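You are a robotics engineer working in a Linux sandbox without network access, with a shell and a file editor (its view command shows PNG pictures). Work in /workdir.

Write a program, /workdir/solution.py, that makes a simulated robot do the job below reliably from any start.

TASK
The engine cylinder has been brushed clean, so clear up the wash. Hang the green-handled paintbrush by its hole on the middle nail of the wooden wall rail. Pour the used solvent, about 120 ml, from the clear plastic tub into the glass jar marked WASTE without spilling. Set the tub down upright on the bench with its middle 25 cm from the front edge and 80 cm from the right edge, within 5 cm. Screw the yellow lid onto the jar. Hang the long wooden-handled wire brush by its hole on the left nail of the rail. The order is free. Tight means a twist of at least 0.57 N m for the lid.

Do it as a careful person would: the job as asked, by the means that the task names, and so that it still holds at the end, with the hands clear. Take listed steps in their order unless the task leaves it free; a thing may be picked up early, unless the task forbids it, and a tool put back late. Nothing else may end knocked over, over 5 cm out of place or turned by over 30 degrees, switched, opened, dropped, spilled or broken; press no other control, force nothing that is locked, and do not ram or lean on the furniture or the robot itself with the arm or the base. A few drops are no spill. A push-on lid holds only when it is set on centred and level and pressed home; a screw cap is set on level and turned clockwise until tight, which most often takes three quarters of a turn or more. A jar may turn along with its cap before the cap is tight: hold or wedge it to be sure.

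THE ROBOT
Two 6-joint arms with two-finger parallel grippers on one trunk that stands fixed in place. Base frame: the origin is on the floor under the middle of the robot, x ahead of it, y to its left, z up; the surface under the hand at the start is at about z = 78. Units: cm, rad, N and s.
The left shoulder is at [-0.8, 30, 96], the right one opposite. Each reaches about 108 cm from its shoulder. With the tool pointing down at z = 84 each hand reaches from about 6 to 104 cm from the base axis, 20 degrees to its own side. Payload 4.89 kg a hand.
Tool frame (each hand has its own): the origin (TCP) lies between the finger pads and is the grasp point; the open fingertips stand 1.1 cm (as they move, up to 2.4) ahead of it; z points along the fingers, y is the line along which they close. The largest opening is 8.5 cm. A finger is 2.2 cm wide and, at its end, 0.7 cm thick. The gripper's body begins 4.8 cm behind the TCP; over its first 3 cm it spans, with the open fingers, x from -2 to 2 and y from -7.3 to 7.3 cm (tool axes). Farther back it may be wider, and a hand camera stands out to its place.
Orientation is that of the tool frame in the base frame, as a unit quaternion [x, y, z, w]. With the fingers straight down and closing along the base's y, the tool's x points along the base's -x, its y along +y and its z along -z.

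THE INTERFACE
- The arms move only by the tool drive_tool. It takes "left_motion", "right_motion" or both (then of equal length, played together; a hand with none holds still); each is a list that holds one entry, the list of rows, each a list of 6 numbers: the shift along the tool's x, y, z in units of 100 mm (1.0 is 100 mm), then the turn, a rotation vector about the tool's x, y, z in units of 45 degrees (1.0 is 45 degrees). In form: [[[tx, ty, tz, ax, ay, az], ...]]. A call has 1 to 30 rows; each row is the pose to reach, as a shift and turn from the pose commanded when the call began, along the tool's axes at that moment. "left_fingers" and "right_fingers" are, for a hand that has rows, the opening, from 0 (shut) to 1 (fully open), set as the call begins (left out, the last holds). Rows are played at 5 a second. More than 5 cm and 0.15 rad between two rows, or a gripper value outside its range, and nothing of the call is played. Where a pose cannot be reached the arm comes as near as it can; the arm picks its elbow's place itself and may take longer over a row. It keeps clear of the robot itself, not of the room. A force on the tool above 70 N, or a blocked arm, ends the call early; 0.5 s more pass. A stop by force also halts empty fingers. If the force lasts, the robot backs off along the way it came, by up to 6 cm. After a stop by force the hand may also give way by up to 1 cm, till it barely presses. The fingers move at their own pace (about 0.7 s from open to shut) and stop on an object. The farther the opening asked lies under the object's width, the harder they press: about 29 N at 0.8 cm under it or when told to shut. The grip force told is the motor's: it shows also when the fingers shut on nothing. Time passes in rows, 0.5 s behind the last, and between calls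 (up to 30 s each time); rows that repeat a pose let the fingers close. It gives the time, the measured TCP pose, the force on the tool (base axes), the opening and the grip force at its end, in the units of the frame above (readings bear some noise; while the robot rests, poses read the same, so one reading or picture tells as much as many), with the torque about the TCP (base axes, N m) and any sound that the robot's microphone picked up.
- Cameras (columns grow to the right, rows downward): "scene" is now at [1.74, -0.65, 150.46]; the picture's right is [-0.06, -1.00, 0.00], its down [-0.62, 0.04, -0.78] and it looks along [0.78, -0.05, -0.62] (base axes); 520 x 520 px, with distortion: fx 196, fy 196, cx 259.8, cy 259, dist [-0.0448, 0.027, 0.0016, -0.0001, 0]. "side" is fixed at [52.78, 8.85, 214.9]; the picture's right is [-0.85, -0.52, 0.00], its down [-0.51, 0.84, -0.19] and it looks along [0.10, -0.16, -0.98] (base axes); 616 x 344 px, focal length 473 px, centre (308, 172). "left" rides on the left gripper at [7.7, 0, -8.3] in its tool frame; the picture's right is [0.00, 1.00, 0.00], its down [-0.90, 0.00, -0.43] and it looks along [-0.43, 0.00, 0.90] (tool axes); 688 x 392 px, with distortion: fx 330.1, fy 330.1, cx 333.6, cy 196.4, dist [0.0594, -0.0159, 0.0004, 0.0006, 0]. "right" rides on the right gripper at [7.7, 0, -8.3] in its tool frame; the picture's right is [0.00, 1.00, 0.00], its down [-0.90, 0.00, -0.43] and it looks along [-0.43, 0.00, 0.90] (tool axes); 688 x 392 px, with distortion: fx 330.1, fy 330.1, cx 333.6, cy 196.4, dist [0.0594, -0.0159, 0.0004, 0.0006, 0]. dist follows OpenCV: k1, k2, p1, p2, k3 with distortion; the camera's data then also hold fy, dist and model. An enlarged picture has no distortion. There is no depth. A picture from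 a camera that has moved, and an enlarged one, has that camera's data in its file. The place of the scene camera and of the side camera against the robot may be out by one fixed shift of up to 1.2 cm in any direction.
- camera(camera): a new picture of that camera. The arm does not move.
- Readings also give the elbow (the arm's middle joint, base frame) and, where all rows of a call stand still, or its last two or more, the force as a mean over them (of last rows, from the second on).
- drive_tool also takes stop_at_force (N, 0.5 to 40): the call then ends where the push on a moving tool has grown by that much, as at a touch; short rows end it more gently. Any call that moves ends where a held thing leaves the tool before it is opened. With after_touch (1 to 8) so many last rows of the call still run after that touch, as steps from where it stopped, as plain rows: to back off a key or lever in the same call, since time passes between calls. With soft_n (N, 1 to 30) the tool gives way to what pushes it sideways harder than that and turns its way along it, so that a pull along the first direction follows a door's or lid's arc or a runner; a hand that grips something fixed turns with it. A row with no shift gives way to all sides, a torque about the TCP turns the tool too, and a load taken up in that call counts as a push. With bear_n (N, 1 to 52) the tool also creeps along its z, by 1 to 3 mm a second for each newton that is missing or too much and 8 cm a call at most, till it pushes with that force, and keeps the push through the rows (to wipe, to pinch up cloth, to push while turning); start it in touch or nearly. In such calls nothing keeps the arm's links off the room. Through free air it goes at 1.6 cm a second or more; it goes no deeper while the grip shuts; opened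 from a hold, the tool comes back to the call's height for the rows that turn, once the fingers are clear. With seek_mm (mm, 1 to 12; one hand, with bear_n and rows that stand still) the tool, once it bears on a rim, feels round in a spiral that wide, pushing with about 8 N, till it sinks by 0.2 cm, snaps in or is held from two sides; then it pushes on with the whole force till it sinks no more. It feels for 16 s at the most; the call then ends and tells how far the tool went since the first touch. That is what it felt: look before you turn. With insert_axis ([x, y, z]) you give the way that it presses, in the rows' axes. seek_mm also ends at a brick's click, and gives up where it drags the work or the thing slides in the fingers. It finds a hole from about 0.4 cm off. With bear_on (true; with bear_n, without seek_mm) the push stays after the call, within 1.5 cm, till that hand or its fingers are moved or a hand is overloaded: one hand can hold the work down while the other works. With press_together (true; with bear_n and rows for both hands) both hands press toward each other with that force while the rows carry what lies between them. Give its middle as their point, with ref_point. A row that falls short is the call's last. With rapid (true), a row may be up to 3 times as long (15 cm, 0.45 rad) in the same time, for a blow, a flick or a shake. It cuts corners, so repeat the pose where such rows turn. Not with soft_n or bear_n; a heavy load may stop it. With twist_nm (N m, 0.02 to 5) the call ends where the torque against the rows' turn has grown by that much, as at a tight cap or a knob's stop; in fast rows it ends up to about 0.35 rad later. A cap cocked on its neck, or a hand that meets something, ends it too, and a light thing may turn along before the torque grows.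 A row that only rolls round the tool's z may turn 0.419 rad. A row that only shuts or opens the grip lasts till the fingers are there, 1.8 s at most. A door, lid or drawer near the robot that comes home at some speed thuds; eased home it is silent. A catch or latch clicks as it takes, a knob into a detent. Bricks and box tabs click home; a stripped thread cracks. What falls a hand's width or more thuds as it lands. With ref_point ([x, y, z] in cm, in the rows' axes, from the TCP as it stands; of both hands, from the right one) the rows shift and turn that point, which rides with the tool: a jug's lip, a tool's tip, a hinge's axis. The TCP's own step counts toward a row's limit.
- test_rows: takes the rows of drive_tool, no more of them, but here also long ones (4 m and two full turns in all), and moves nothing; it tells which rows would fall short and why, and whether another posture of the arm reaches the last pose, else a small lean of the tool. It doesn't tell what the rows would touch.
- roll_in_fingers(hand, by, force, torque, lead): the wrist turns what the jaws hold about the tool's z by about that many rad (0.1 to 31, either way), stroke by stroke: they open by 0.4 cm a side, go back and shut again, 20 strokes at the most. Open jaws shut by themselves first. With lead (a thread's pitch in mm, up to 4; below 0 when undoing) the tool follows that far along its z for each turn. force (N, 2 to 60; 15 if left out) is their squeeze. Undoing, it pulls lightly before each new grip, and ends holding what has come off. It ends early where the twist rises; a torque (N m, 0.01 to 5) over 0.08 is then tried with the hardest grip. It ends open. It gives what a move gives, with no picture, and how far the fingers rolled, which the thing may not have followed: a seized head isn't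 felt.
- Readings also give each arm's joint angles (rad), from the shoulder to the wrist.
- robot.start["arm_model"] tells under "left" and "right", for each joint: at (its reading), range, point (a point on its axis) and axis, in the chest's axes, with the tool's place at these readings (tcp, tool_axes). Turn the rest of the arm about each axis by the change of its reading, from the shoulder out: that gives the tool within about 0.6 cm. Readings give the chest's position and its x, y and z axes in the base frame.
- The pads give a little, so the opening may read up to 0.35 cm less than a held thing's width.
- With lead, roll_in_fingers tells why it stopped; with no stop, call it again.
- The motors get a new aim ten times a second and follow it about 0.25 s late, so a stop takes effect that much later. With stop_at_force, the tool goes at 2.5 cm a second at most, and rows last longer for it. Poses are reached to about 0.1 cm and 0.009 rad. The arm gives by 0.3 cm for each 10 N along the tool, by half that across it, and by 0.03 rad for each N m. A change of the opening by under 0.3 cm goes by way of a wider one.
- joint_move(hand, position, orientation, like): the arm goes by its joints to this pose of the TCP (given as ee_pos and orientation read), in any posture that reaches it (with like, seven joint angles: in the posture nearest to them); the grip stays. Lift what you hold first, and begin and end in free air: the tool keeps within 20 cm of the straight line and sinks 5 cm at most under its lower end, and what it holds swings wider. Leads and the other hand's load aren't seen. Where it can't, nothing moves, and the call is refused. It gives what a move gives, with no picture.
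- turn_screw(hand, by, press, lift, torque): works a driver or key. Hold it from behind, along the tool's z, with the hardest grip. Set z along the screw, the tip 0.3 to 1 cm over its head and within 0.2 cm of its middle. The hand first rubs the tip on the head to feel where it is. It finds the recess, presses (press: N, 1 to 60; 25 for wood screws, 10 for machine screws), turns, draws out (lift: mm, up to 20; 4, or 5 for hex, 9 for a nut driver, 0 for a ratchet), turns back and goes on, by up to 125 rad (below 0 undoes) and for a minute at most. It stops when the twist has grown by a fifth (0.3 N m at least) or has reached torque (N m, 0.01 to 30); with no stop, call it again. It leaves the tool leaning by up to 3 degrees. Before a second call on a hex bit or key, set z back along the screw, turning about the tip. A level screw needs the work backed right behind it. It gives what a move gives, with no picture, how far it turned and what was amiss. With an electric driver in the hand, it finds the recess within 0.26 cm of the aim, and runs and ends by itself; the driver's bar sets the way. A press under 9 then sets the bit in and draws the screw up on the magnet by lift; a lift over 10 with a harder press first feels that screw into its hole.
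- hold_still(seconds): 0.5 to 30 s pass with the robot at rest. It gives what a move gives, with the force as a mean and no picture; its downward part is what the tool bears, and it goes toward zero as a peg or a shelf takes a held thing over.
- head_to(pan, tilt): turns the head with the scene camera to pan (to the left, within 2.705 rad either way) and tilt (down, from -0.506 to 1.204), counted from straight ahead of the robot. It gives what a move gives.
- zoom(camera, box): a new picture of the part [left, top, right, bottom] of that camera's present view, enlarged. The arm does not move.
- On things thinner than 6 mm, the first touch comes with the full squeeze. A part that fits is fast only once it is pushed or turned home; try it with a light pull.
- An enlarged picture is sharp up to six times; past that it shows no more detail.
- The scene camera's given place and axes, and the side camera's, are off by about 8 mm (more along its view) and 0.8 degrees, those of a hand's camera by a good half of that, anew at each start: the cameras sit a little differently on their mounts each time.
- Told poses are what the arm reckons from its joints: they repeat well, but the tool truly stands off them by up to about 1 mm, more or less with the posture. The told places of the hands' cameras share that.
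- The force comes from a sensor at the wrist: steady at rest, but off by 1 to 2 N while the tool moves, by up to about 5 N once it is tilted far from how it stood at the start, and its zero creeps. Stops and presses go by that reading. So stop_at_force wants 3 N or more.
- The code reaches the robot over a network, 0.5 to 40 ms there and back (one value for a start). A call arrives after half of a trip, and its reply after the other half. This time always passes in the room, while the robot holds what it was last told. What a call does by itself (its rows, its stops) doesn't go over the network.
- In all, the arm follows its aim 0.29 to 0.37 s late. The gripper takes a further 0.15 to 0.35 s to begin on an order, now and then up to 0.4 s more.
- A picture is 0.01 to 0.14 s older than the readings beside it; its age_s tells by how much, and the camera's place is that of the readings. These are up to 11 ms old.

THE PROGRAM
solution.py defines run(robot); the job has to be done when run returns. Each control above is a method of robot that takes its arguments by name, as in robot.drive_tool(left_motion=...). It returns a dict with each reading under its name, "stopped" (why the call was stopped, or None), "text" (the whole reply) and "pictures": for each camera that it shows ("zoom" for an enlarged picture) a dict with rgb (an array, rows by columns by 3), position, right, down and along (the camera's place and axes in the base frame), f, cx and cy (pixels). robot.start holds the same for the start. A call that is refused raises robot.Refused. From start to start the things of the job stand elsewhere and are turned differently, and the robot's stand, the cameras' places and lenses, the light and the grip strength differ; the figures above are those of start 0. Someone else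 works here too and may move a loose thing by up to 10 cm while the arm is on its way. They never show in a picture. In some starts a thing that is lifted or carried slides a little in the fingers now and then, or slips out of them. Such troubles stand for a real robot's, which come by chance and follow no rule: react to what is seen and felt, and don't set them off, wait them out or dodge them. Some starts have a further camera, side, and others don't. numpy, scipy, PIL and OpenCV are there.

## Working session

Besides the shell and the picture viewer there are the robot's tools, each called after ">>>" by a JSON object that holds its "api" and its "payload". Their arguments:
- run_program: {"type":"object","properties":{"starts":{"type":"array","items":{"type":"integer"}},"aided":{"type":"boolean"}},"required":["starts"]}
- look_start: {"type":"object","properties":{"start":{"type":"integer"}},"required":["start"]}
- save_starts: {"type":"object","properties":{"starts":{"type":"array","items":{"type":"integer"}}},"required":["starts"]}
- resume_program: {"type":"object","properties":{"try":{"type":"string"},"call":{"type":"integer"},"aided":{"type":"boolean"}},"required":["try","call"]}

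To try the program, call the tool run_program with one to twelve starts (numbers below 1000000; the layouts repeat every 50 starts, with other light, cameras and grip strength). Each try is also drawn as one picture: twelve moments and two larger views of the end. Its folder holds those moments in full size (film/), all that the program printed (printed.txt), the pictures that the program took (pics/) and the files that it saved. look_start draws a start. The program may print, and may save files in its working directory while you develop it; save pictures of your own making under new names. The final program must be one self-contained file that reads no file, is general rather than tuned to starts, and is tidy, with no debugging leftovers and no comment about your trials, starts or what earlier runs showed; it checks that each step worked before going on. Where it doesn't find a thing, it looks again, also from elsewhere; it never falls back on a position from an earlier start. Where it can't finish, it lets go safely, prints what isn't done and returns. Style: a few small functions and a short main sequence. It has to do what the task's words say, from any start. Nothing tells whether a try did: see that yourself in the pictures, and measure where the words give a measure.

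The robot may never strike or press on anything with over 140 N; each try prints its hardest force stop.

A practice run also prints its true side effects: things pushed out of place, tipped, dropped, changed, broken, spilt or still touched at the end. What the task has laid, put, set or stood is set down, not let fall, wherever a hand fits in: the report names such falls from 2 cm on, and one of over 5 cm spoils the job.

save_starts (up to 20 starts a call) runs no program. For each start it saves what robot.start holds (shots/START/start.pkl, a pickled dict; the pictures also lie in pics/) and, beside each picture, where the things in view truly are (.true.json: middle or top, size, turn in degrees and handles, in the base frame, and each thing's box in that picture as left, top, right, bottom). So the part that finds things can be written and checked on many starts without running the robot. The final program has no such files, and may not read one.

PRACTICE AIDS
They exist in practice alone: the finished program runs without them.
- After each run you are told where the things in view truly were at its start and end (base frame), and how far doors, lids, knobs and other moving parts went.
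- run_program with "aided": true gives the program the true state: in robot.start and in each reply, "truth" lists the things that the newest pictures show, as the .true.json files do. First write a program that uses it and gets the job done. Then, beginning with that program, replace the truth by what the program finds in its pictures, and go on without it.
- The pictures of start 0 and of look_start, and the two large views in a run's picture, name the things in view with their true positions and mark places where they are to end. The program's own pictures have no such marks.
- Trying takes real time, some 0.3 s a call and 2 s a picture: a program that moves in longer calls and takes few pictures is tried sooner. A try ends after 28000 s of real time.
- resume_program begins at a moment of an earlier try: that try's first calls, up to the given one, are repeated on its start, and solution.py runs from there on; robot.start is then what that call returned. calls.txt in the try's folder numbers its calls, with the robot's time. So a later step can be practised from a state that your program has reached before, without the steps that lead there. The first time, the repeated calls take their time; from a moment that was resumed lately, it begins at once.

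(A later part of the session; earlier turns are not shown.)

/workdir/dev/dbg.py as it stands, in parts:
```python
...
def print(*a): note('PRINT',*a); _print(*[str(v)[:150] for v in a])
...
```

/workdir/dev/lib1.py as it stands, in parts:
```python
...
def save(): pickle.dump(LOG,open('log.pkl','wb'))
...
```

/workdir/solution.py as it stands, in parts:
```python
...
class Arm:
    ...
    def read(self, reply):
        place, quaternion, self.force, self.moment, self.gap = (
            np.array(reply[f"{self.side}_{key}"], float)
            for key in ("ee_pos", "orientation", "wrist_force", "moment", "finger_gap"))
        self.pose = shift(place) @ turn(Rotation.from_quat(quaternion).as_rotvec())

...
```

```bash
cd /workdir; sed -n 790,1120p solution.py; python3 - <<'E'
import ast,re
s=open('/workdir/solution.py').read()
t=ast.parse(s)
names=set()
for n in ast.walk(t):
    if isinstance(n,(ast.FunctionDef,ast.ClassDef)): names.add(n.name)
for n in t.body:
    if isinstance(n,ast.Assign):
        for m in ast.walk(n.targets[0]):
            if isinstance(m,ast.Name): names.add(m.id)
print([n for n in names if len(re.findall(r'\b'+n+r'\b',s))<2])
E
```

```text
    tip = None if hangs(scout.look(), brush, guess) else sight_nail(scout, guess, view, 3.5)
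    scout.park()
    if tip is not None:
        hang_on(arms, seen, brush, tip)
    del seen[brush.thing]


# ---------------------------------------------------------------- emptying the tub

TUB_CORNERS = np.array([[x, y, z] for x in (-7.8, 0, 7.8) for y in (-5.4, 5.4) for z in (0, -TUB_HEIGHT)])
TUB_GRIP = pose([-7.1, 0, -1.1], np.tan(rad(8)) * X - Z, -Y)    # on a sloping end wall
TUB_LIP = shift(6.7, -4.4, 0) @ turn(-Z * rad(45))              # the far corner, on the camera's side
SOLVENT_LEVEL = 4.0                                             # under the rim
FULL_TILT = 90                                                  # degrees
# The tilts of one unbroken call; they quicken as the tub empties, since a thin trickle clings to its outside.
POURING = [*range(25, 45), 46, 48, 51, 54, 58, 63, 69, 76, 83, FULL_TILT]


def pouring(jar, bearing, tilt):
    """The tub's pose when tipped by tilt degrees over its far corner, close above the jar's mouth."""
    lift = JAR_MOUTH - JAR_RING + np.interp(tilt, [0, 45, 80], [8.5, 5.2, 2.4])
    return shift(at(jar)) @ turn(Z * bearing) @ shift(-0.8, 0, lift) @ turn(Y * rad(tilt)) @ inv(TUB_LIP)


def best_pour(arm, jar):
    """The slack and bearing of the way of pouring that leaves the arm and the tub the most room."""
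    def slack(bearing):
        load = apply(inv(TUB_GRIP), TUB_CORNERS)
        return min(arm.slack(pouring(jar, bearing, tilt) @ TUB_GRIP, load) for tilt in range(0, FULL_TILT + 1, 10))

    return max((slack(bearing), bearing) for bearing in rad(np.arange(0, 360, 10)))


def take_tub(arm, seen):
    def grip(place):
        ends = [place @ turn(Z * angle) @ TUB_GRIP for angle in (0, np.pi)]
        return max(ends, key=lambda T: min(arm.slack(T), 1) * 20 - T[0, 3])

    seen["set down"] = False
    approach(arm, TUB, seen)
    take(arm, grip(approach(arm, TUB, seen, lambda place: shift(12 * Z) @ grip(place))), 3.2, 0.12, 1.2)


def tub_slide(arm):
    """How far the held tub has slid down the fingers, judged by the solvent's level on its far wall."""
    wall = arm.pose @ inv(TUB_GRIP) @ pose([1.5, 4.4, -SOLVENT_LEVEL - 1.5], Y, X)
    tint = olive(arm.look().flatten(wall, 3.5, 10)).mean(1)
    steps = np.convolve(tint, [1] * 8 + [-1] * 8, "valid") / 8
    return max(np.argmax(steps) - 12, 0) / 10 if steps.max() > 0.25 else 0


def pour(arm, seen):
    def ready(jar):
        return shift(3 * Z) @ pouring(jar, best_pour(arm, jar)[1], 0) @ TUB_GRIP

    if not track(arm, JAR, seen, lambda jar: shift(14 * Z) @ ready(jar)) or not track(arm, JAR, seen, ready):
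        raise Failed("the jar is no longer where it was")
    slack, bearing = best_pour(arm, seen[JAR])
    if slack < 0:
        raise Failed("there is no room to pour")
    arm.travel(shift(3 * Z) @ pouring(seen[JAR], bearing, 0) @ TUB_GRIP)
    slide = tub_slide(arm)
    if slide > 2.3:
        raise Failed("the tub has slid too far in the fingers")
    path = [pouring(seen[JAR], bearing, tilt) @ TUB_GRIP @ shift(-slide * Z) for tilt in range(FULL_TILT + 1)]
    arm.line(path[0], 1)
    stopped = arm.drive(path[:POURING[0]:3]) or arm.drive([path[tilt] for tilt in POURING] + path[-1:] * 20)
    reached = np.argmin([norm(rotvec(inv(arm.aim) @ T)) for T in path])
    seen["poured"] = reached > FULL_TILT - 3
    back = [shift(2 * Z) @ T for T in path[reached:0:-4] + path[:1]]
    arm.follow(between(arm.aim, back[0], 1) + back)
    if stopped:
        raise Failed(f"the pour was cut short ({stopped})")


def stand_tub(arm, seen):
    """Sets the held tub on its place, turned so that it and the hand keep clear of the other things."""
    places = [shift(seen["tub's place"] + TUB_HEIGHT * Z) @ turn(Z * yaw) for yaw in rad(np.arange(0, 360, 30))]
    seen[TUB] = max(places, key=lambda place: room(arm, place @ TUB_GRIP, TUB, seen, apply(place, TUB_CORNERS)))
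    put(arm, seen[TUB] @ TUB_GRIP)
    seen["set down"] = True


def empty_tub(arms, seen):
    arm = arms[0]
    if not seen.get("poured"):
        approach(arm, JAR, seen)
        take_tub(arm, seen)
        pour(arm, seen)
        stand_tub(arm, seen)
    tub = approach(arm, TUB, seen)
    seen["poured"] = np.median(olive(arm.look().flatten(shift(-5 * Z) @ tub, 2.5, 4))) < 0.85
    if not seen["poured"]:
        raise Failed("there is solvent left in the tub")


def check_tub(arms, seen):
    """Makes sure that the tub was set down by hand and stands on its place, and sets it there again if not."""
    arm = arms[0]
    if not seen.get("set down") or norm((at(approach(arm, TUB, seen)) - seen["tub's place"])[:2]) > 3:
        take_tub(arm, seen)
        stand_tub(arm, seen)
        raise Failed("it had to be set down anew")


# ---------------------------------------------------------------- closing the jar

# The lid is as wide as the open hand, so the fingers slide onto it from one side, and turn it by pressing on its top.
LID_GRIP = shift(1.1, 0, 0)
SLANT_GRIP = shift(0.9, 0, -0.4) @ turn(-Y * rad(43))
LAYING = pose(1.4 * Z, -Z, X) @ SLANT_GRIP            # the hand over a place on the bench, with the lid flat
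TIPPING = pose(4.8 * Z, -Z, X) @ turn(Y * rad(76))    # with the lid on edge, about to tip onto its other face
SNUG, TIGHT, FIRM = 0.2, 0.57, 0.78    # N m: the twist of a lid that is run down, the one asked for, the one to aim at


def lid_frame(arm, middle, roll=0):
    """A pose in the middle of the lid's top, with z down."""
    return arm.rolled(pose(middle, -Z, X), roll)


def lid_grip(arm, seen, hold):
    """A pose of the hand, at hold in a lid frame, that keeps clear of the other things."""
    grips = [lid_frame(arm, at(seen[LID]), roll) @ hold for roll in sorted(rad(np.arange(-160, 161, 20)), key=abs)]
    return pick(arm, grips, [room(arm, grip, LID, seen) for grip in grips])


def take_lid(arm, seen, hold):
    grip = lid_grip(arm, seen, hold)
    take(arm, grip, OPEN, 7.5, 8.7, 1.4 * unit((at(grip) - at(seen[LID])) * [1, 1, 0]))


def upside_down(picture, lid):
    """Whether the lid shows the shade along the inside of its rim."""
    light, radius = picture.flatten(lid, 4, 10)[..., 1], np.hypot(*grid(4, 10))
    return np.median(light[np.abs(radius - 3.75) < 0.25]) < 0.87 * np.median(light[radius < 2.5])


def move_lid(arm, seen, hold):
    """Takes the lid from aslant and puts it on a free place, with the hand at hold over that place."""
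    arm.hop(shift(14 * Z) @ lid_grip(arm, seen, SLANT_GRIP))
    take_lid(arm, seen, SLANT_GRIP)
    seen[LID] = free_place(arm, LID, seen, hold)
    put(arm, seen[LID] @ hold)


def lid_slide(arm):
    """How far the held lid sits from its proper place along the tool's x, judged by its near edge."""
    underside = arm.pose @ shift(LID_RADIUS - LID_GRIP[0, 3], 0, 1.4)
    strip = tinged_yellow(arm.look().flatten(underside, 1.5, 40))[50:71].mean(0)
    return (np.argmax(strip < 0.5) - 60) / 40


def set_lid(arm, seen):
    """Picks the lid up and seats it on the jar's neck."""
    def seat(jar):
        return lid_frame(arm, [*jar[:2, 3], BENCH + LID_SEAT]) @ LID_GRIP

    approach(arm, JAR, seen)
    approach(arm, LID, seen, lambda _: arm.drawn_in(shift(16 * Z) @ lid_grip(arm, seen, LID_GRIP)))
    flipped = upside_down(arm.look(), seen[LID])
    if flipped or arm.slack(lid_grip(arm, seen, LID_GRIP)) < 0.8:
        move_lid(arm, seen, TIPPING if flipped else LAYING)
        raise Failed("it lay awkwardly and had to be laid out first")
    take_lid(arm, seen, LID_GRIP)
    if not track(arm, JAR, seen, lambda jar: seat(jar) @ shift(-6, 0, -11)):
        raise Failed("the jar is no longer where it was")
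    slide = lid_slide(arm)
    if abs(slide) > 1:
        raise Failed("the lid has shifted in the fingers")
    seated = seat(seen[JAR]) @ shift(-slide * X)
    arm.line(shift(2.2 * Z) @ seated, 1.5)
    touched = arm.feel(shift(-1 * Z) @ seated, 4, 0.12)
    if arm.pose[2, 3] > seated[2, 3] + 0.4:
        arm.drive([arm.aim] * 3, bear_n=4, seek_mm=8)
        arm.aim = placed(arm.aim, at(arm.pose))
    if not touched or arm.pose[2, 3] > seated[2, 3] + 0.4:
        raise Failed("the lid did not go over the neck")
    seen[LID_ON_JAR] = arm.pose @ shift(slide * X) @ inv(LID_GRIP)
    arm.grip(OPEN)
    arm.withdraw(arm.aim @ shift(2.8 * X))
    release(arm, OPEN)


def check_seat(arm, seen, lid):
    """Feels whether the lid is down over the neck; one that rides on the rim is laid back on the bench."""
    arm.hop(shift(3.5 * Z) @ lid, 5.5)
    rides_high = arm.feel(shift(2.35 * Z) @ lid, 5, 0.15)
    arm.withdraw(shift(3.5 * Z) @ lid)
    if rides_high:
        grip = lid_frame(arm, at(lid)) @ LID_GRIP
        take(arm, grip, OPEN, 7.5, 8.7, 1.4 * grip[:3, 0])
        put(arm, lid_grip(arm, seen, LID_GRIP))
        raise Failed("it sat askew on the neck")


def bear_down(arm, rest, push):
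    """Nudges the hand until it pushes straight down with so many newtons."""
    for _ in range(14):
        excess = arm.force - rest - push * Z
        if abs(excess[2]) < 3.5 and norm(excess[:2]) < 7:
            return
        arm.drive(between(arm.aim, shift(np.clip(excess * [0.008, 0.008, 0.025], -0.7, 0.7)) @ arm.aim, 0.2))


def wedge(arm, jar, distance):
    """The pose of an open hand that has a distance to go till both its fingertips lie against the jar's side."""
    out = arm.outward(at(jar))
    return pose([*jar[:2, 3], BENCH + 8.8] - (3.7 + distance) * out, np.tan(rad(52)) * out - Z, -Z)


def steady(arm, jar):
    """Wedges the jar between the open fingers and keeps pushing; a tilted hand reads some push even in free air."""
    arm.line(wedge(arm, jar, 0.4), 0.6)
    out = arm.outward(at(jar))
    idle = float(np.clip(-arm.force @ out, -6, 6))
    arm.drive([arm.aim] * 12, bear_n=idle + 10, bear_on=True, insert_axis=list(out @ arm.aim[:3, :3]))
    if -arm.force @ out < idle + 4:
        raise Failed("the fingers did not meet the jar")


def tighten(arm, lid, helper=None):
    """Turns the lid clockwise under two fingertips until it is firm or slips; gives the greatest twist it took."""
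    start = shift(3.5 * Z) @ lid
    arm.hop(start, 5.5)
    rest, no_twist = arm.force, arm.moment[2]
    if not arm.feel(shift(Z) @ lid, 6, 0.15):
        raise Failed("the fingers did not meet the lid")
    if helper:
        bear_down(arm, rest, 59)
        steady(helper, lid)
    twists, turned = [SNUG if helper else 0], 0
    while turned < (0.7 if helper else 5.6) and max(twists) < FIRM:
        push, step = (30, 0.2) if max(twists) < SNUG else (59, 0.04)
        bear_down(arm, rest, push)
        arm.drive([arm.aim @ turn(Z * step * part) for part in (0.5, 1)])
        turned += step
        twists.append(arm.moment[2] - no_twist)
        if max(twists[:-5], default=0) > max(SNUG, max(twists) - 0.04):
            break
    if helper:
        helper.withdraw(wedge(helper, lid, 6))
    arm.withdraw(placed(arm.aim, at(start)))
    arm.grip(OPEN)
    return max(twists)


def close_jar(arms, seen):
    right, left = arms
    if LID_ON_JAR not in seen or not track(right, LID_ON_JAR, seen, grip=OPEN):
        set_lid(right, seen)
    lid = lid_frame(right, at(approach(right, LID_ON_JAR, seen)), -2.9)
    check_seat(right, seen, lid)
    twist = tighten(right, lid)
    if SNUG < twist < FIRM - 0.08:
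        lid = approach(right, LID_ON_JAR, seen)
        lid = pose(at(lid), -Z, left.outward(at(lid))) @ turn(-0.3 * Z)
        right.hop(shift(12 * Z) @ lid)
        left.hop(wedge(left, lid, 8), OPEN)
        twist = max(twist, tighten(right, lid, left))
        left.park()
    if twist < TIGHT + 0.05:
        raise Failed(f"the lid took a twist of only {twist:.2f} N m")


# ---------------------------------------------------------------- the job

def survey(arms, seen):
    """Calibrates the hand cameras, and finds the lid, the jar, the tub's place, the rail and the wire brush."""
    right, left = arms
    for arm in (left, right):
        arm.park()
        grey = np.median(arm.look().rgb[:250] * arm.cast, axis=(0, 1))
        arm.cast = grey / grey.mean()
    calibrate(right, seen)
    edge = -bench_edge(right, np.array([64, -45, BENCH]), -Y, X)
    approach(right, JAR, seen)
    right.park()
    calibrate(left, seen)
    front = -bench_edge(left, np.array([50, 12, BENCH]), -X, -Y)
    seen["tub's place"] = np.array([front + 25, edge + 80, BENCH])
    seen["rail"] = find_rail(left)
    find_brush(arms[::-1], WOODEN_STOCK, seen).park()


def recover(arm):
    """Backs away from the wall, puts back what the hand still holds, and parks."""
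    for _ in range(3):
        try:
            if arm.aim[0, 2] > 0.7 and arm.aim[0, 3] > 80:
                arm.line(shift(-15 * X) @ arm.aim, 1)
            if arm.taken_at is not None:
                arm.grip(0)
                if arm.gap > 0.12:
                    put(arm, arm.taken_at)
                arm.taken_at = None
            arm.park()
            return
        except (Failed, arm.robot.Refused) as trouble:
            print(f"Could not clear the {arm.side} hand: {trouble}")


def attempt(what, step, arms, *args):
    """Tries a step again and again; tells whether it worked."""
    for _ in range(20):
        try:
            step(arms, *args)
            return True
        except (Failed, arms[0].robot.Refused) as trouble:
            print(f"Trouble with {what}: {trouble}")
            for arm in arms:
                recover(arm)
    return False


def run(robot):
    arms, seen = (Arm(robot, "right"), Arm(robot, "left")), {}
    ready = attempt("looking around", survey, arms, seen)
    paintbrush = ready and attempt("the paintbrush", hang, arms, seen, PAINTBRUSH)
    wire_brush = ready and attempt("the wire brush", hang, arms, seen, WIRE_BRUSH)
    solvent = paintbrush and attempt("the solvent", empty_tub, arms, seen)
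    lid = solvent and attempt("the lid", close_jar, arms, seen)
    tub = solvent and attempt("the tub", check_tub, arms, seen)
    for arm in reversed(arms):
        recover(arm)
    results = {"hanging the paintbrush": paintbrush, "hanging the wire brush": wire_brush,
               "pouring the solvent": solvent, "screwing the lid on": lid, "setting the tub down": tub}
    undone = [what for what, done in results.items() if not done]
    print("Not done: " + ", ".join(undone) if undone else "The wash is cleared up.")
[]
```

>>> {"api": "run_program", "payload": {"starts": [255,256,257,258,259,260,261,262,263,264,265,266]}}

```text
start 255: the program ran to its end; ended at 613 s after 279 calls; force stops 0; side effects: none; picture: runs/075_start255/film.png
truly, at the start (base frame, cm): pale bristled brush middle [79.3, -27.4, 84.1], turned 54.0 degrees; middle nail top [99.5, -7.0, 130.4], turned -90.0 degrees; wash tub middle [84.7, -27.8, 80.7], turned -144.0 degrees; waste jar middle [54.8, -42.1, 84.9], turned 159.0 degrees; wash bench top [62.2, -5.0, 78.0], turned -90.0 degrees; wire brush middle [64.1, 31.8, 80.0], turned 167.0 degrees; left nail top [99.5, 4.0, 130.4], turned -90.0 degrees
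truly, at the end (base frame, cm): pale bristled brush middle [99.6, -7.0, 122.8], turned 176.0 degrees; middle nail top [99.5, -7.0, 130.4], turned -90.0 degrees; wash tub middle [46.8, -4.8, 80.7], turned -180.0 degrees; waste jar middle [54.8, -42.3, 84.9], turned 155.0 degrees; wash bench top [62.2, -5.0, 78.0], turned -90.0 degrees; wire brush middle [100.1, 4.1, 117.7], turned 175.0 degrees; left nail top [99.5, 4.0, 130.4], turned -90.0 degrees; lid middle [54.8, -42.3, 91.4], turned -9.0 degrees
truly, parts that move: parts scale tare button slides from 0 (shut) to 2 (open) mm: -0 at the start, -0 to -0 on the way, -0 at the end; vice jaw slides from 0 (shut) to 80 (open) mm: 0 at the start, 0 to 0 on the way, 0 at the end
The wash is cleared up.

start 256: the program ran to its end; ended at 633 s after 288 calls; force stops 0; side effects: none; picture: runs/075_start256/film.png
truly, at the start (base frame, cm): pale bristled brush middle [79.3, -17.4, 84.1], turned 54.0 degrees; middle nail top [99.5, 3.0, 130.4], turned -90.0 degrees; wash tub middle [84.7, -17.8, 80.7], turned -144.0 degrees; waste jar middle [64.0, -35.4, 84.9], turned -11.0 degrees; wash bench top [62.3, 5.0, 78.0], turned -90.0 degrees; wire brush middle [47.7, 39.5, 80.0], turned -51.0 degrees; left nail top [99.5, 14.0, 130.4], turned -90.0 degrees
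truly, at the end (base frame, cm): pale bristled brush middle [99.7, 2.9, 122.8], turned -178.0 degrees; middle nail top [99.5, 3.0, 130.4], turned -90.0 degrees; wash tub middle [46.8, 5.2, 80.7], turned 180.0 degrees; waste jar middle [64.4, -35.6, 84.9], turned -34.0 degrees; wash bench top [62.3, 5.0, 78.0], turned -90.0 degrees; wire brush middle [100.1, 14.0, 117.7], turned 180.0 degrees; left nail top [99.5, 14.0, 130.4], turned -90.0 degrees; vice jaw middle [21.9, -64.0, 85.0], slid to 0.0 (shut 0.0, open 8.0); lid middle [64.4, -35.6, 91.4], turned -32.0 degrees
truly, parts that move: parts scale tare button slides from 0 (shut) to 2 (open) mm: -0 at the start, -0 to -0 on the way, -0 at the end; vice jaw slides from 0 (shut) to 80 (open) mm: 0 at the start, 0 to 0 on the way, 0 at the end; top spares chest drawer slides from 0 (shut) to 315 (open) mm: 0 at the start, 0 to 0 on the way, 0 at the end
The wash is cleared up.

start 257: the program ran to its end; ended at 630 s after 279 calls; force stops 0; side effects: none; picture: runs/075_start257/film.png
truly, at the start (base frame, cm): pale bristled brush middle [79.3, -22.4, 84.1], turned 54.0 degrees; middle nail top [99.5, -2.0, 130.4], turned -90.0 degrees; wash tub middle [84.7, -22.8, 80.7], turned -144.0 degrees; waste jar middle [51.8, -43.0, 84.9], turned 15.0 degrees; wash bench top [62.2, 0.0, 78.0], turned -90.0 degrees; wire brush middle [45.3, 26.2, 80.0], turned 65.0 degrees; left nail top [99.5, 9.0, 130.4], turned -90.0 degrees
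truly, at the end (base frame, cm): pale bristled brush middle [99.6, -2.0, 122.8], turned 175.0 degrees; middle nail top [99.5, -2.0, 130.4], turned -90.0 degrees; wash tub middle [46.6, 0.1, 80.7], turned 180.0 degrees; waste jar middle [51.8, -43.0, 84.9], turned 12.0 degrees; wash bench top [62.2, 0.0, 78.0], turned -90.0 degrees; wire brush middle [99.9, 9.0, 117.7], turned -178.0 degrees; left nail top [99.5, 9.0, 130.4], turned -90.0 degrees; lid middle [51.8, -43.0, 91.4], turned -15.0 degrees; vice jaw middle [21.9, -69.0, 85.0], slid to 0.0 (shut 0.0, open 8.0)
truly, parts that move: parts scale tare button slides from 0 (shut) to 2 (open) mm: -0 at the start, -0 to -0 on the way, -0 at the end; vice jaw slides from 0 (shut) to 80 (open) mm: 0 at the start, 0 to 0 on the way, 0 at the end; top spares chest drawer slides from 0 (shut) to 315 (open) mm: 0 at the start, 0 to 0 on the way, 0 at the end; vice screw bar turns from 0 (shut) to 200 (open) degrees: 0 at the start, 0 to 0 on the way, 0 at the end
The wash is cleared up.

start 258: the program ran to its end; ended at 605 s after 283 calls; force stops 0; side effects: none; picture: runs/075_start258/film.png
truly, at the start (base frame, cm): pale bristled brush middle [79.3, -22.4, 84.1], turned 54.0 degrees; middle nail top [99.5, -2.0, 130.4], turned -90.0 degrees; wash tub middle [84.7, -22.8, 80.7], turned -144.0 degrees; waste jar middle [57.1, -32.6, 84.9], turned -42.0 degrees; wash bench top [62.2, 0.0, 78.0], turned -90.0 degrees; wire brush middle [57.3, 29.6, 80.0], turned 156.0 degrees; left nail top [99.5, 9.0, 130.4], turned -90.0 degrees
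truly, at the end (base frame, cm): pale bristled brush middle [99.3, -2.0, 122.8], turned -179.0 degrees; middle nail top [99.5, -2.0, 130.4], turned -90.0 degrees; wash tub middle [46.9, -0.1, 80.7], turned 179.0 degrees; waste jar middle [57.2, -32.6, 84.9], turned -47.0 degrees; wash bench top [62.2, 0.0, 78.0], turned -90.0 degrees; wire brush middle [100.0, 8.8, 117.7], turned -173.0 degrees; left nail top [99.5, 9.0, 130.4], turned -90.0 degrees; lid middle [57.2, -32.6, 91.4], turned -6.0 degrees; vice jaw middle [21.9, -69.0, 85.0], slid to 0.0 (shut 0.0, open 8.0)
truly, parts that move: parts scale tare button slides from 0 (shut) to 2 (open) mm: -0 at the start, -0 to -0 on the way, -0 at the end; vice jaw slides from 0 (shut) to 80 (open) mm: 0 at the start, 0 to 0 on the way, 0 at the end
The wash is cleared up.

start 259: the program ran to its end; ended at 599 s after 280 calls; force stops 0; side effects: none; picture: runs/075_start259/film.png
truly, at the start (base frame, cm): pale bristled brush middle [79.3, -27.4, 84.1], turned 54.0 degrees; middle nail top [99.5, -7.0, 130.4], turned -90.0 degrees; wash tub middle [84.7, -27.8, 80.7], turned -144.0 degrees; waste jar middle [53.6, -48.1, 84.9], turned -80.0 degrees; wash bench top [62.3, -5.0, 78.0], turned -90.0 degrees; wire brush middle [45.6, 14.5, 80.0], turned 157.0 degrees; left nail top [99.5, 4.0, 130.4], turned -90.0 degrees
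truly, at the end (base frame, cm): pale bristled brush middle [99.7, -7.1, 122.7], turned -175.0 degrees; middle nail top [99.5, -7.0, 130.4], turned -90.0 degrees; wash tub middle [46.9, -4.8, 80.7], turned 180.0 degrees; waste jar middle [53.4, -48.0, 84.9], turned -88.0 degrees; wash bench top [62.3, -5.0, 78.0], turned -90.0 degrees; wire brush middle [100.2, 3.9, 117.7], turned -173.0 degrees; left nail top [99.5, 4.0, 130.4], turned -90.0 degrees; lid middle [53.4, -48.0, 91.4], turned -19.0 degrees
truly, parts that move: parts scale tare button slides from 0 (shut) to 2 (open) mm: -0 at the start, -0 to -0 on the way, -0 at the end; vice jaw slides from 0 (shut) to 80 (open) mm: 0 at the start, 0 to 0 on the way, 0 at the end
The wash is cleared up.

start 260: the program ran to its end; ended at 904 s after 393 calls; force stops 0; side effects: none; picture: runs/075_start260/film.png
truly, at the start (base frame, cm): pale bristled brush middle [79.3, -22.4, 84.1], turned 54.0 degrees; middle nail top [99.5, -2.0, 130.4], turned -90.0 degrees; wash tub middle [84.7, -22.8, 80.7], turned -144.0 degrees; waste jar middle [61.0, -30.5, 84.9], turned -86.0 degrees; wash bench top [62.2, 0.0, 78.0], turned -90.0 degrees; wire brush middle [45.1, 25.3, 80.0], turned -107.0 degrees; left nail top [99.5, 9.0, 130.4], turned -90.0 degrees
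truly, at the end (base frame, cm): pale bristled brush middle [99.0, -2.1, 122.9], turned -168.0 degrees; middle nail top [99.5, -2.0, 130.4], turned -90.0 degrees; wash tub middle [46.8, 0.2, 80.7], turned -180.0 degrees; waste jar middle [61.6, -30.5, 84.9], turned -102.0 degrees; wash bench top [62.2, 0.0, 78.0], turned -90.0 degrees; wire brush middle [100.1, 9.0, 117.7], turned -177.0 degrees; left nail top [99.5, 9.0, 130.4], turned -90.0 degrees; vice jaw middle [21.9, -69.0, 85.0], slid to 0.0 (shut 0.0, open 8.0)
truly, parts that move: parts scale tare button slides from 0 (shut) to 2 (open) mm: -0 at the start, -0 to -0 on the way, -0 at the end; vice jaw slides from 0 (shut) to 80 (open) mm: 0 at the start, 0 to 0 on the way, 0 at the end; top spares chest drawer slides from 0 (shut) to 315 (open) mm: 0 at the start, 0 to 0 on the way, 0 at the end
Trouble with the wire brush: the left arm did not get through (stopped in row 4 (left hand): the held thing left the tool; the commanded pose is now the measured one)
Trouble with the wire brush: the left arm did not get through (stopped in row 9 (left hand): the held thing left the tool; the commanded pose is now the measured one)
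The wash is cleared up.

start 261: the program ran to its end; ended at 756 s after 339 calls; force stops 0; side effects: none; picture: runs/075_start261/film.png
truly, at the start (base frame, cm): pale bristled brush middle [79.3, -22.4, 84.1], turned 54.0 degrees; middle nail top [99.5, -2.0, 130.4], turned -90.0 degrees; wash tub middle [84.7, -22.8, 80.7], turned -144.0 degrees; waste jar middle [54.6, -39.2, 84.9], turned -9.0 degrees; wash bench top [62.2, 0.0, 78.0], turned -90.0 degrees; wire brush middle [55.0, 29.4, 80.0], turned -65.0 degrees; left nail top [99.5, 9.0, 130.4], turned -90.0 degrees
truly, at the end (base frame, cm): pale bristled brush middle [99.4, -2.1, 122.8], turned -171.0 degrees; middle nail top [99.5, -2.0, 130.4], turned -90.0 degrees; wash tub middle [46.8, -0.2, 80.7], turned 180.0 degrees; waste jar middle [54.6, -39.2, 84.9], turned -15.0 degrees; wash bench top [62.2, 0.0, 78.0], turned -90.0 degrees; wire brush middle [99.1, 8.9, 117.8], turned -24.0 degrees; left nail top [99.5, 9.0, 130.4], turned -90.0 degrees; lid middle [54.6, -39.2, 91.4], turned -13.0 degrees; vice jaw middle [21.9, -69.0, 85.0], slid to 0.0 (shut 0.0, open 8.0)
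truly, parts that move: parts scale tare button slides from 0 (shut) to 2 (open) mm: -0 at the start, -0 to -0 on the way, -0 at the end; vice jaw slides from 0 (shut) to 80 (open) mm: 0 at the start, 0 to 0 on the way, 0 at the end; top spares chest drawer slides from 0 (shut) to 315 (open) mm: 0 at the start, 0 to 0 on the way, 0 at the end
Trouble with the wire brush: the hole or the nail is not to be made out
The wash is cleared up.

start 262: the program ran to its end; ended at 654 s after 306 calls; force stops 0; side effects: none; picture: runs/075_start262/film.png
truly, at the start (base frame, cm): pale bristled brush middle [84.3, -27.4, 84.1], turned 54.0 degrees; middle nail top [104.5, -7.0, 130.4], turned -90.0 degrees; wash tub middle [89.7, -27.8, 80.7], turned -144.0 degrees; waste jar middle [55.9, -47.4, 84.9], turned -81.0 degrees; wash bench top [67.2, -5.0, 78.0], turned -90.0 degrees; wire brush middle [68.8, 27.3, 80.0], turned -7.0 degrees; left nail top [104.5, 4.0, 130.4], turned -90.0 degrees
truly, at the end (base frame, cm): pale bristled brush middle [104.8, -7.1, 122.7], turned -171.0 degrees; middle nail top [104.5, -7.0, 130.4], turned -90.0 degrees; wash tub middle [51.8, -4.7, 80.7], turned 180.0 degrees; waste jar middle [55.7, -47.3, 84.9], turned -88.0 degrees; wash bench top [67.2, -5.0, 78.0], turned -90.0 degrees; wire brush middle [105.8, 3.8, 117.6], turned -174.0 degrees; left nail top [104.5, 4.0, 130.4], turned -90.0 degrees; lid middle [55.7, -47.3, 91.4], turned -17.0 degrees; vice jaw middle [26.9, -74.0, 85.0], slid to 0.0 (shut 0.0, open 8.0)
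truly, parts that move: parts scale tare button slides from 0 (shut) to 2 (open) mm: -0 at the start, -0 to -0 on the way, -0 at the end; vice jaw slides from 0 (shut) to 80 (open) mm: 0 at the start, 0 to 0 on the way, 0 at the end; vice screw bar turns from 0 (shut) to 200 (open) degrees: 0 at the start, 0 to 0 on the way, 0 at the end
The wash is cleared up.

start 263: the program ran to its end; ended at 905 s after 408 calls; force stops 0; side effects: none; picture: runs/075_start263/film.png
truly, at the start (base frame, cm): pale bristled brush middle [84.3, -27.4, 84.1], turned 54.0 degrees; middle nail top [104.5, -7.0, 130.4], turned -90.0 degrees; wash tub middle [89.7, -27.8, 80.7], turned -144.0 degrees; waste jar middle [60.0, -25.5, 84.9], turned -174.0 degrees; wash bench top [67.2, -5.0, 78.0], turned -90.0 degrees; wire brush middle [61.9, 25.5, 80.0], turned 86.0 degrees; left nail top [104.5, 4.0, 130.4], turned -90.0 degrees
truly, at the end (base frame, cm): pale bristled brush middle [104.7, -7.0, 122.7], turned 176.0 degrees; middle nail top [104.5, -7.0, 130.4], turned -90.0 degrees; wash tub middle [51.9, -4.8, 80.7], turned -180.0 degrees; waste jar middle [60.2, -25.4, 84.9], turned -178.0 degrees; wash bench top [67.2, -5.0, 78.0], turned -90.0 degrees; wire brush middle [105.8, 3.9, 117.6], turned -168.0 degrees; left nail top [104.5, 4.0, 130.4], turned -90.0 degrees; vice jaw middle [26.9, -74.0, 85.0], slid to 0.0 (shut 0.0, open 8.0)
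truly, parts that move: parts scale tare button slides from 0 (shut) to 2 (open) mm: -0 at the start, -0 to -0 on the way, -0 at the end; vice jaw slides from 0 (shut) to 80 (open) mm: 0 at the start, 0 to 0 on the way, 0 at the end
Trouble with the wire brush: the left arm did not get through (stopped in row 12 (left hand): the held thing left the tool; the commanded pose is now the measured one)
Trouble with the wire brush: the left arm did not get through (stopped in row 17 (left hand): the held thing left the tool; the commanded pose is now the measured one)
Trouble with the wire brush: the left arm did not get through (stopped in row 9 (left hand): the held thing left the tool; the commanded pose is now the measured one)
The wash is cleared up.

start 264: the program ran to its end; ended at 629 s after 302 calls; force stops 0; side effects: none; picture: runs/075_start264/film.png
truly, at the start (base frame, cm): pale bristled brush middle [79.3, -22.4, 84.1], turned 54.0 degrees; middle nail top [99.5, -2.0, 130.4], turned -90.0 degrees; wash tub middle [84.7, -22.8, 80.7], turned -144.0 degrees; waste jar middle [55.4, -20.6, 84.9], turned 175.0 degrees; wash bench top [62.2, 0.0, 78.0], turned -90.0 degrees; wire brush middle [48.0, 23.5, 80.0], turned 32.0 degrees; left nail top [99.5, 9.0, 130.4], turned -90.0 degrees
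truly, at the end (base frame, cm): pale bristled brush middle [99.4, -2.1, 122.8], turned -174.0 degrees; middle nail top [99.5, -2.0, 130.4], turned -90.0 degrees; wash tub middle [46.6, 0.2, 80.7], turned -180.0 degrees; waste jar middle [55.5, -20.4, 84.9], turned 171.0 degrees; wash bench top [62.2, 0.0, 78.0], turned -90.0 degrees; wire brush middle [100.1, 9.0, 117.7], turned -178.0 degrees; left nail top [99.5, 9.0, 130.4], turned -90.0 degrees; vice jaw middle [21.9, -69.0, 85.0], slid to 0.0 (shut 0.0, open 8.0)
truly, parts that move: parts scale tare button slides from 0 (shut) to 2 (open) mm: -0 at the start, -0 to -0 on the way, -0 at the end; vice jaw slides from 0 (shut) to 80 (open) mm: 0 at the start, 0 to 0 on the way, 0 at the end; top spares chest drawer slides from 0 (shut) to 315 (open) mm: 0 at the start, 0 to 0 on the way, 0 at the end
The wash is cleared up.

start 265: the program ran to its end; ended at 673 s after 312 calls; force stops 0; side effects: none; picture: runs/075_start265/film.png
truly, at the start (base frame, cm): pale bristled brush middle [84.3, -22.4, 84.1], turned 54.0 degrees; middle nail top [104.5, -2.0, 130.4], turned -90.0 degrees; wash tub middle [89.7, -22.8, 80.7], turned -144.0 degrees; waste jar middle [65.7, -21.1, 84.9], turned 177.0 degrees; wash bench top [67.2, 0.0, 78.0], turned -90.0 degrees; wire brush middle [57.2, 23.2, 80.0], turned 27.0 degrees; left nail top [104.5, 9.0, 130.4], turned -90.0 degrees
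truly, at the end (base frame, cm): pale bristled brush middle [104.9, -2.1, 122.7], turned -168.0 degrees; middle nail top [104.5, -2.0, 130.4], turned -90.0 degrees; wash tub middle [51.7, -0.2, 80.7], turned -180.0 degrees; waste jar middle [66.0, -21.1, 84.9], turned 167.0 degrees; wash bench top [67.2, 0.0, 78.0], turned -90.0 degrees; wire brush middle [105.0, 9.0, 117.7], turned -179.0 degrees; left nail top [104.5, 9.0, 130.4], turned -90.0 degrees; vice jaw middle [26.9, -69.0, 85.0], slid to 0.0 (shut 0.0, open 8.0)
truly, parts that move: parts scale tare button slides from 0 (shut) to 2 (open) mm: -0 at the start, -0 to -0 on the way, -0 at the end; vice jaw slides from 0 (shut) to 80 (open) mm: 0 at the start, 0 to 0 on the way, 0 at the end; top spares chest drawer slides from 0 (shut) to 315 (open) mm: 0 at the start, 0 to 0 on the way, 0 at the end
Trouble with the wire brush: the grip missed
The wash is cleared up.

start 266: the program ran to its end; ended at 651 s after 294 calls; force stops 0; side effects: none; picture: runs/075_start266/film.png
truly, at the start (base frame, cm): pale bristled brush middle [79.3, -27.4, 84.1], turned 54.0 degrees; middle nail top [99.5, -7.0, 130.4], turned -90.0 degrees; wash tub middle [84.7, -27.8, 80.7], turned -144.0 degrees; waste jar middle [44.2, -44.6, 84.9], turned 175.0 degrees; wash bench top [62.3, -5.0, 78.0], turned -90.0 degrees; wire brush middle [47.9, 14.2, 80.0], turned 25.0 degrees; left nail top [99.5, 4.0, 130.4], turned -90.0 degrees
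truly, at the end (base frame, cm): pale bristled brush middle [99.6, -6.9, 122.8], turned 163.0 degrees; middle nail top [99.5, -7.0, 130.4], turned -90.0 degrees; wash tub middle [46.6, -4.9, 80.7], turned -180.0 degrees; waste jar middle [44.4, -44.6, 84.9], turned 169.0 degrees; wash bench top [62.3, -5.0, 78.0], turned -90.0 degrees; wire brush middle [100.1, 4.0, 117.7], turned 180.0 degrees; left nail top [99.5, 4.0, 130.4], turned -90.0 degrees; lid middle [44.4, -44.6, 91.4], turned 23.0 degrees
truly, parts that move: parts scale tare button slides from 0 (shut) to 2 (open) mm: -0 at the start, -0 to -0 on the way, -0 at the end; vice jaw slides from 0 (shut) to 80 (open) mm: 0 at the start, 0 to 0 on the way, 0 at the end; top spares chest drawer slides from 0 (shut) to 315 (open) mm: 0 at the start, 0 to 0 on the way, 0 at the end; vice screw bar turns from 0 (shut) to 200 (open) degrees: 0 at the start, 0 to 0 on the way, 0 at the end
The wash is cleared up.
```

```bash
cd /workdir/dev; cat tw.sh; ./tw.sh 075; ls ../runs/075_start261 ../runs/075_start261/film; tail -25 ../runs/075_start261/calls.txt | cut -c1-260
```

```text
#!/bin/bash
for d in /workdir/runs/$1_start*; do echo -n "${d##*start}:"; grep '# tighten' $d/log.txt | sed 's/.*\[//; s/\]//' | awk '{m=0; for(i=1;i<=NF;i++) if($i>m) m=$i; printf " %s", m}'; echo -n '; '; done; echo
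255:; 256:; 257:; 258:; 259:; 260:; 261:; 262:; 263:; 264:; 265:; 266:; 
../runs/075_start261:
calls.txt
film
film.png
pics
printed.txt
solution.py

../runs/075_start261/film:
00_0s.png
01_27s.png
02_55s.png
03_97s.png
04_129s.png
05_172s.png
06_220s.png
07_276s.png
08_348s.png
09_490s.png
10_612s.png
11_756s.png
315 712.4 s drive_tool
316 713.4 s drive_tool
317 714.5 s drive_tool
318 715.5 s drive_tool
319 716.5 s drive_tool
320 717.5 s drive_tool
321 718.7 s drive_tool
322 719.7 s drive_tool
323 720.6 s drive_tool
324 721.6 s drive_tool
325 722.6 s drive_tool
326 723.4 s drive_tool
327 724.4 s drive_tool
328 725.3 s drive_tool
329 726.3 s drive_tool
330 732.0 s drive_tool
331 733.8 s drive_tool
332 735.7 s drive_tool
333 737.7 s drive_tool
334 744.3 s drive_tool
335 746.4 s drive_tool
336 747.6 s drive_tool
337 747.6 s camera
338 749.5 s drive_tool
339 755.6 s drive_tool
grep: /workdir/runs/075_start255/log.txt: No such file or directory
grep: /workdir/runs/075_start256/log.txt: No such file or directory
grep: /workdir/runs/075_start257/log.txt: No such file or directory
grep: /workdir/runs/075_start258/log.txt: No such file or directory
grep: /workdir/runs/075_start259/log.txt: No such file or directory
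grep: /workdir/runs/075_start260/log.txt: No such file or directory
grep: /workdir/runs/075_start261/log.txt: No such file or directory
grep: /workdir/runs/075_start262/log.txt: No such file or directory
grep: /workdir/runs/075_start263/log.txt: No such file or directory
grep: /workdir/runs/075_start264/log.txt: No such file or directory
grep: /workdir/runs/075_start265/log.txt: No such file or directory
grep: /workdir/runs/075_start266/log.txt: No such file or directory
```

View /workdir/runs/075_start261/film.png

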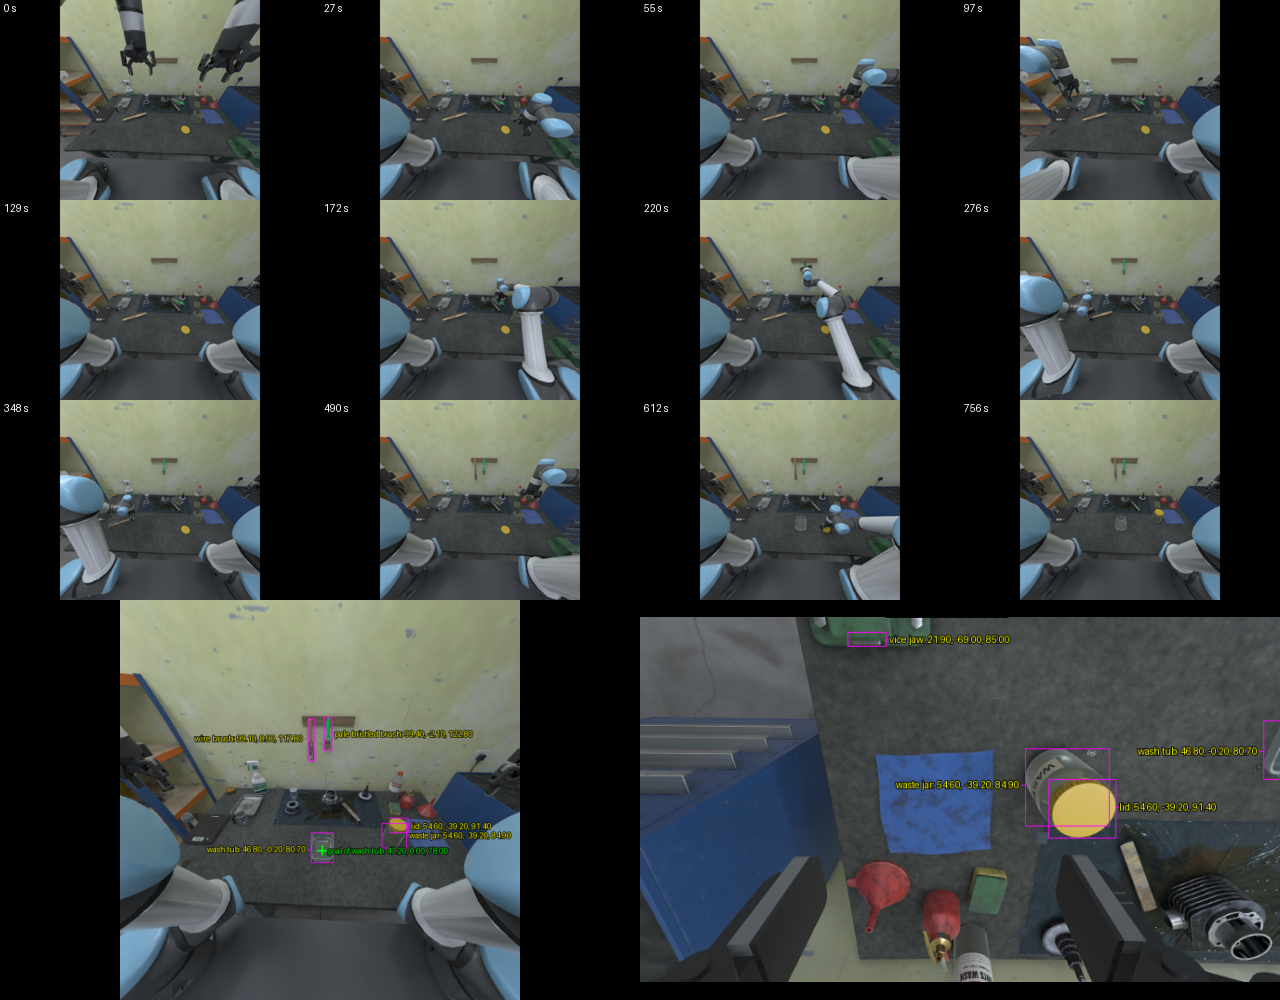

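```bash
cd /workdir/runs; python3 - <<'E'
from PIL import Image
ims=[Image.open(f'075_start{s}/film.png').crop((0,600,1280,1000)) for s in (260,263,264,265)]
o=Image.new('RGB',(1280,1600))
for i,m in enumerate(ims): o.paste(m,(0,400*i))
o.save('/tmp/a.png')
E
cmp /workdir/solution.py 075_start266/solution.py && echo same; cp /workdir/solution.py /workdir/dev/final_v11.py; grep -n -E 'open\(|truth|pickle|import os' /workdir/solution.py
```

```text
same
```

View /tmp/a.png

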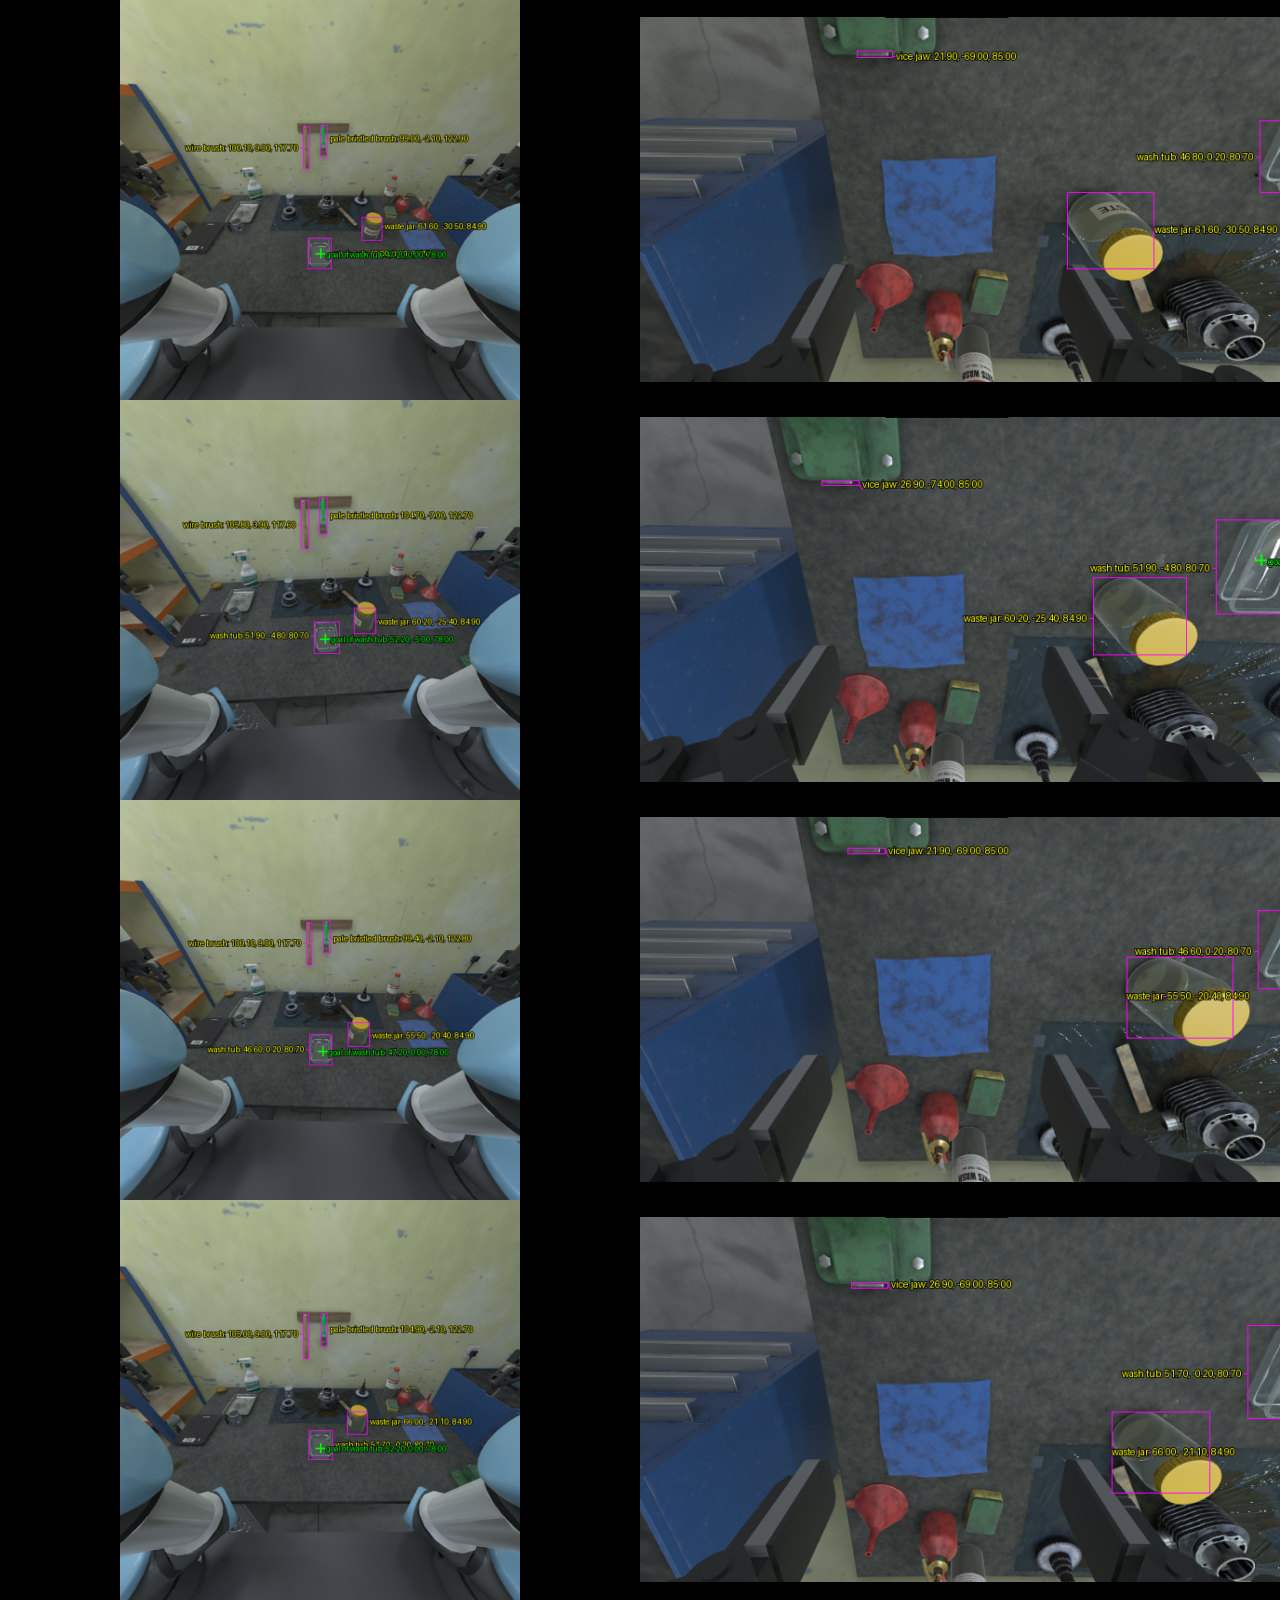

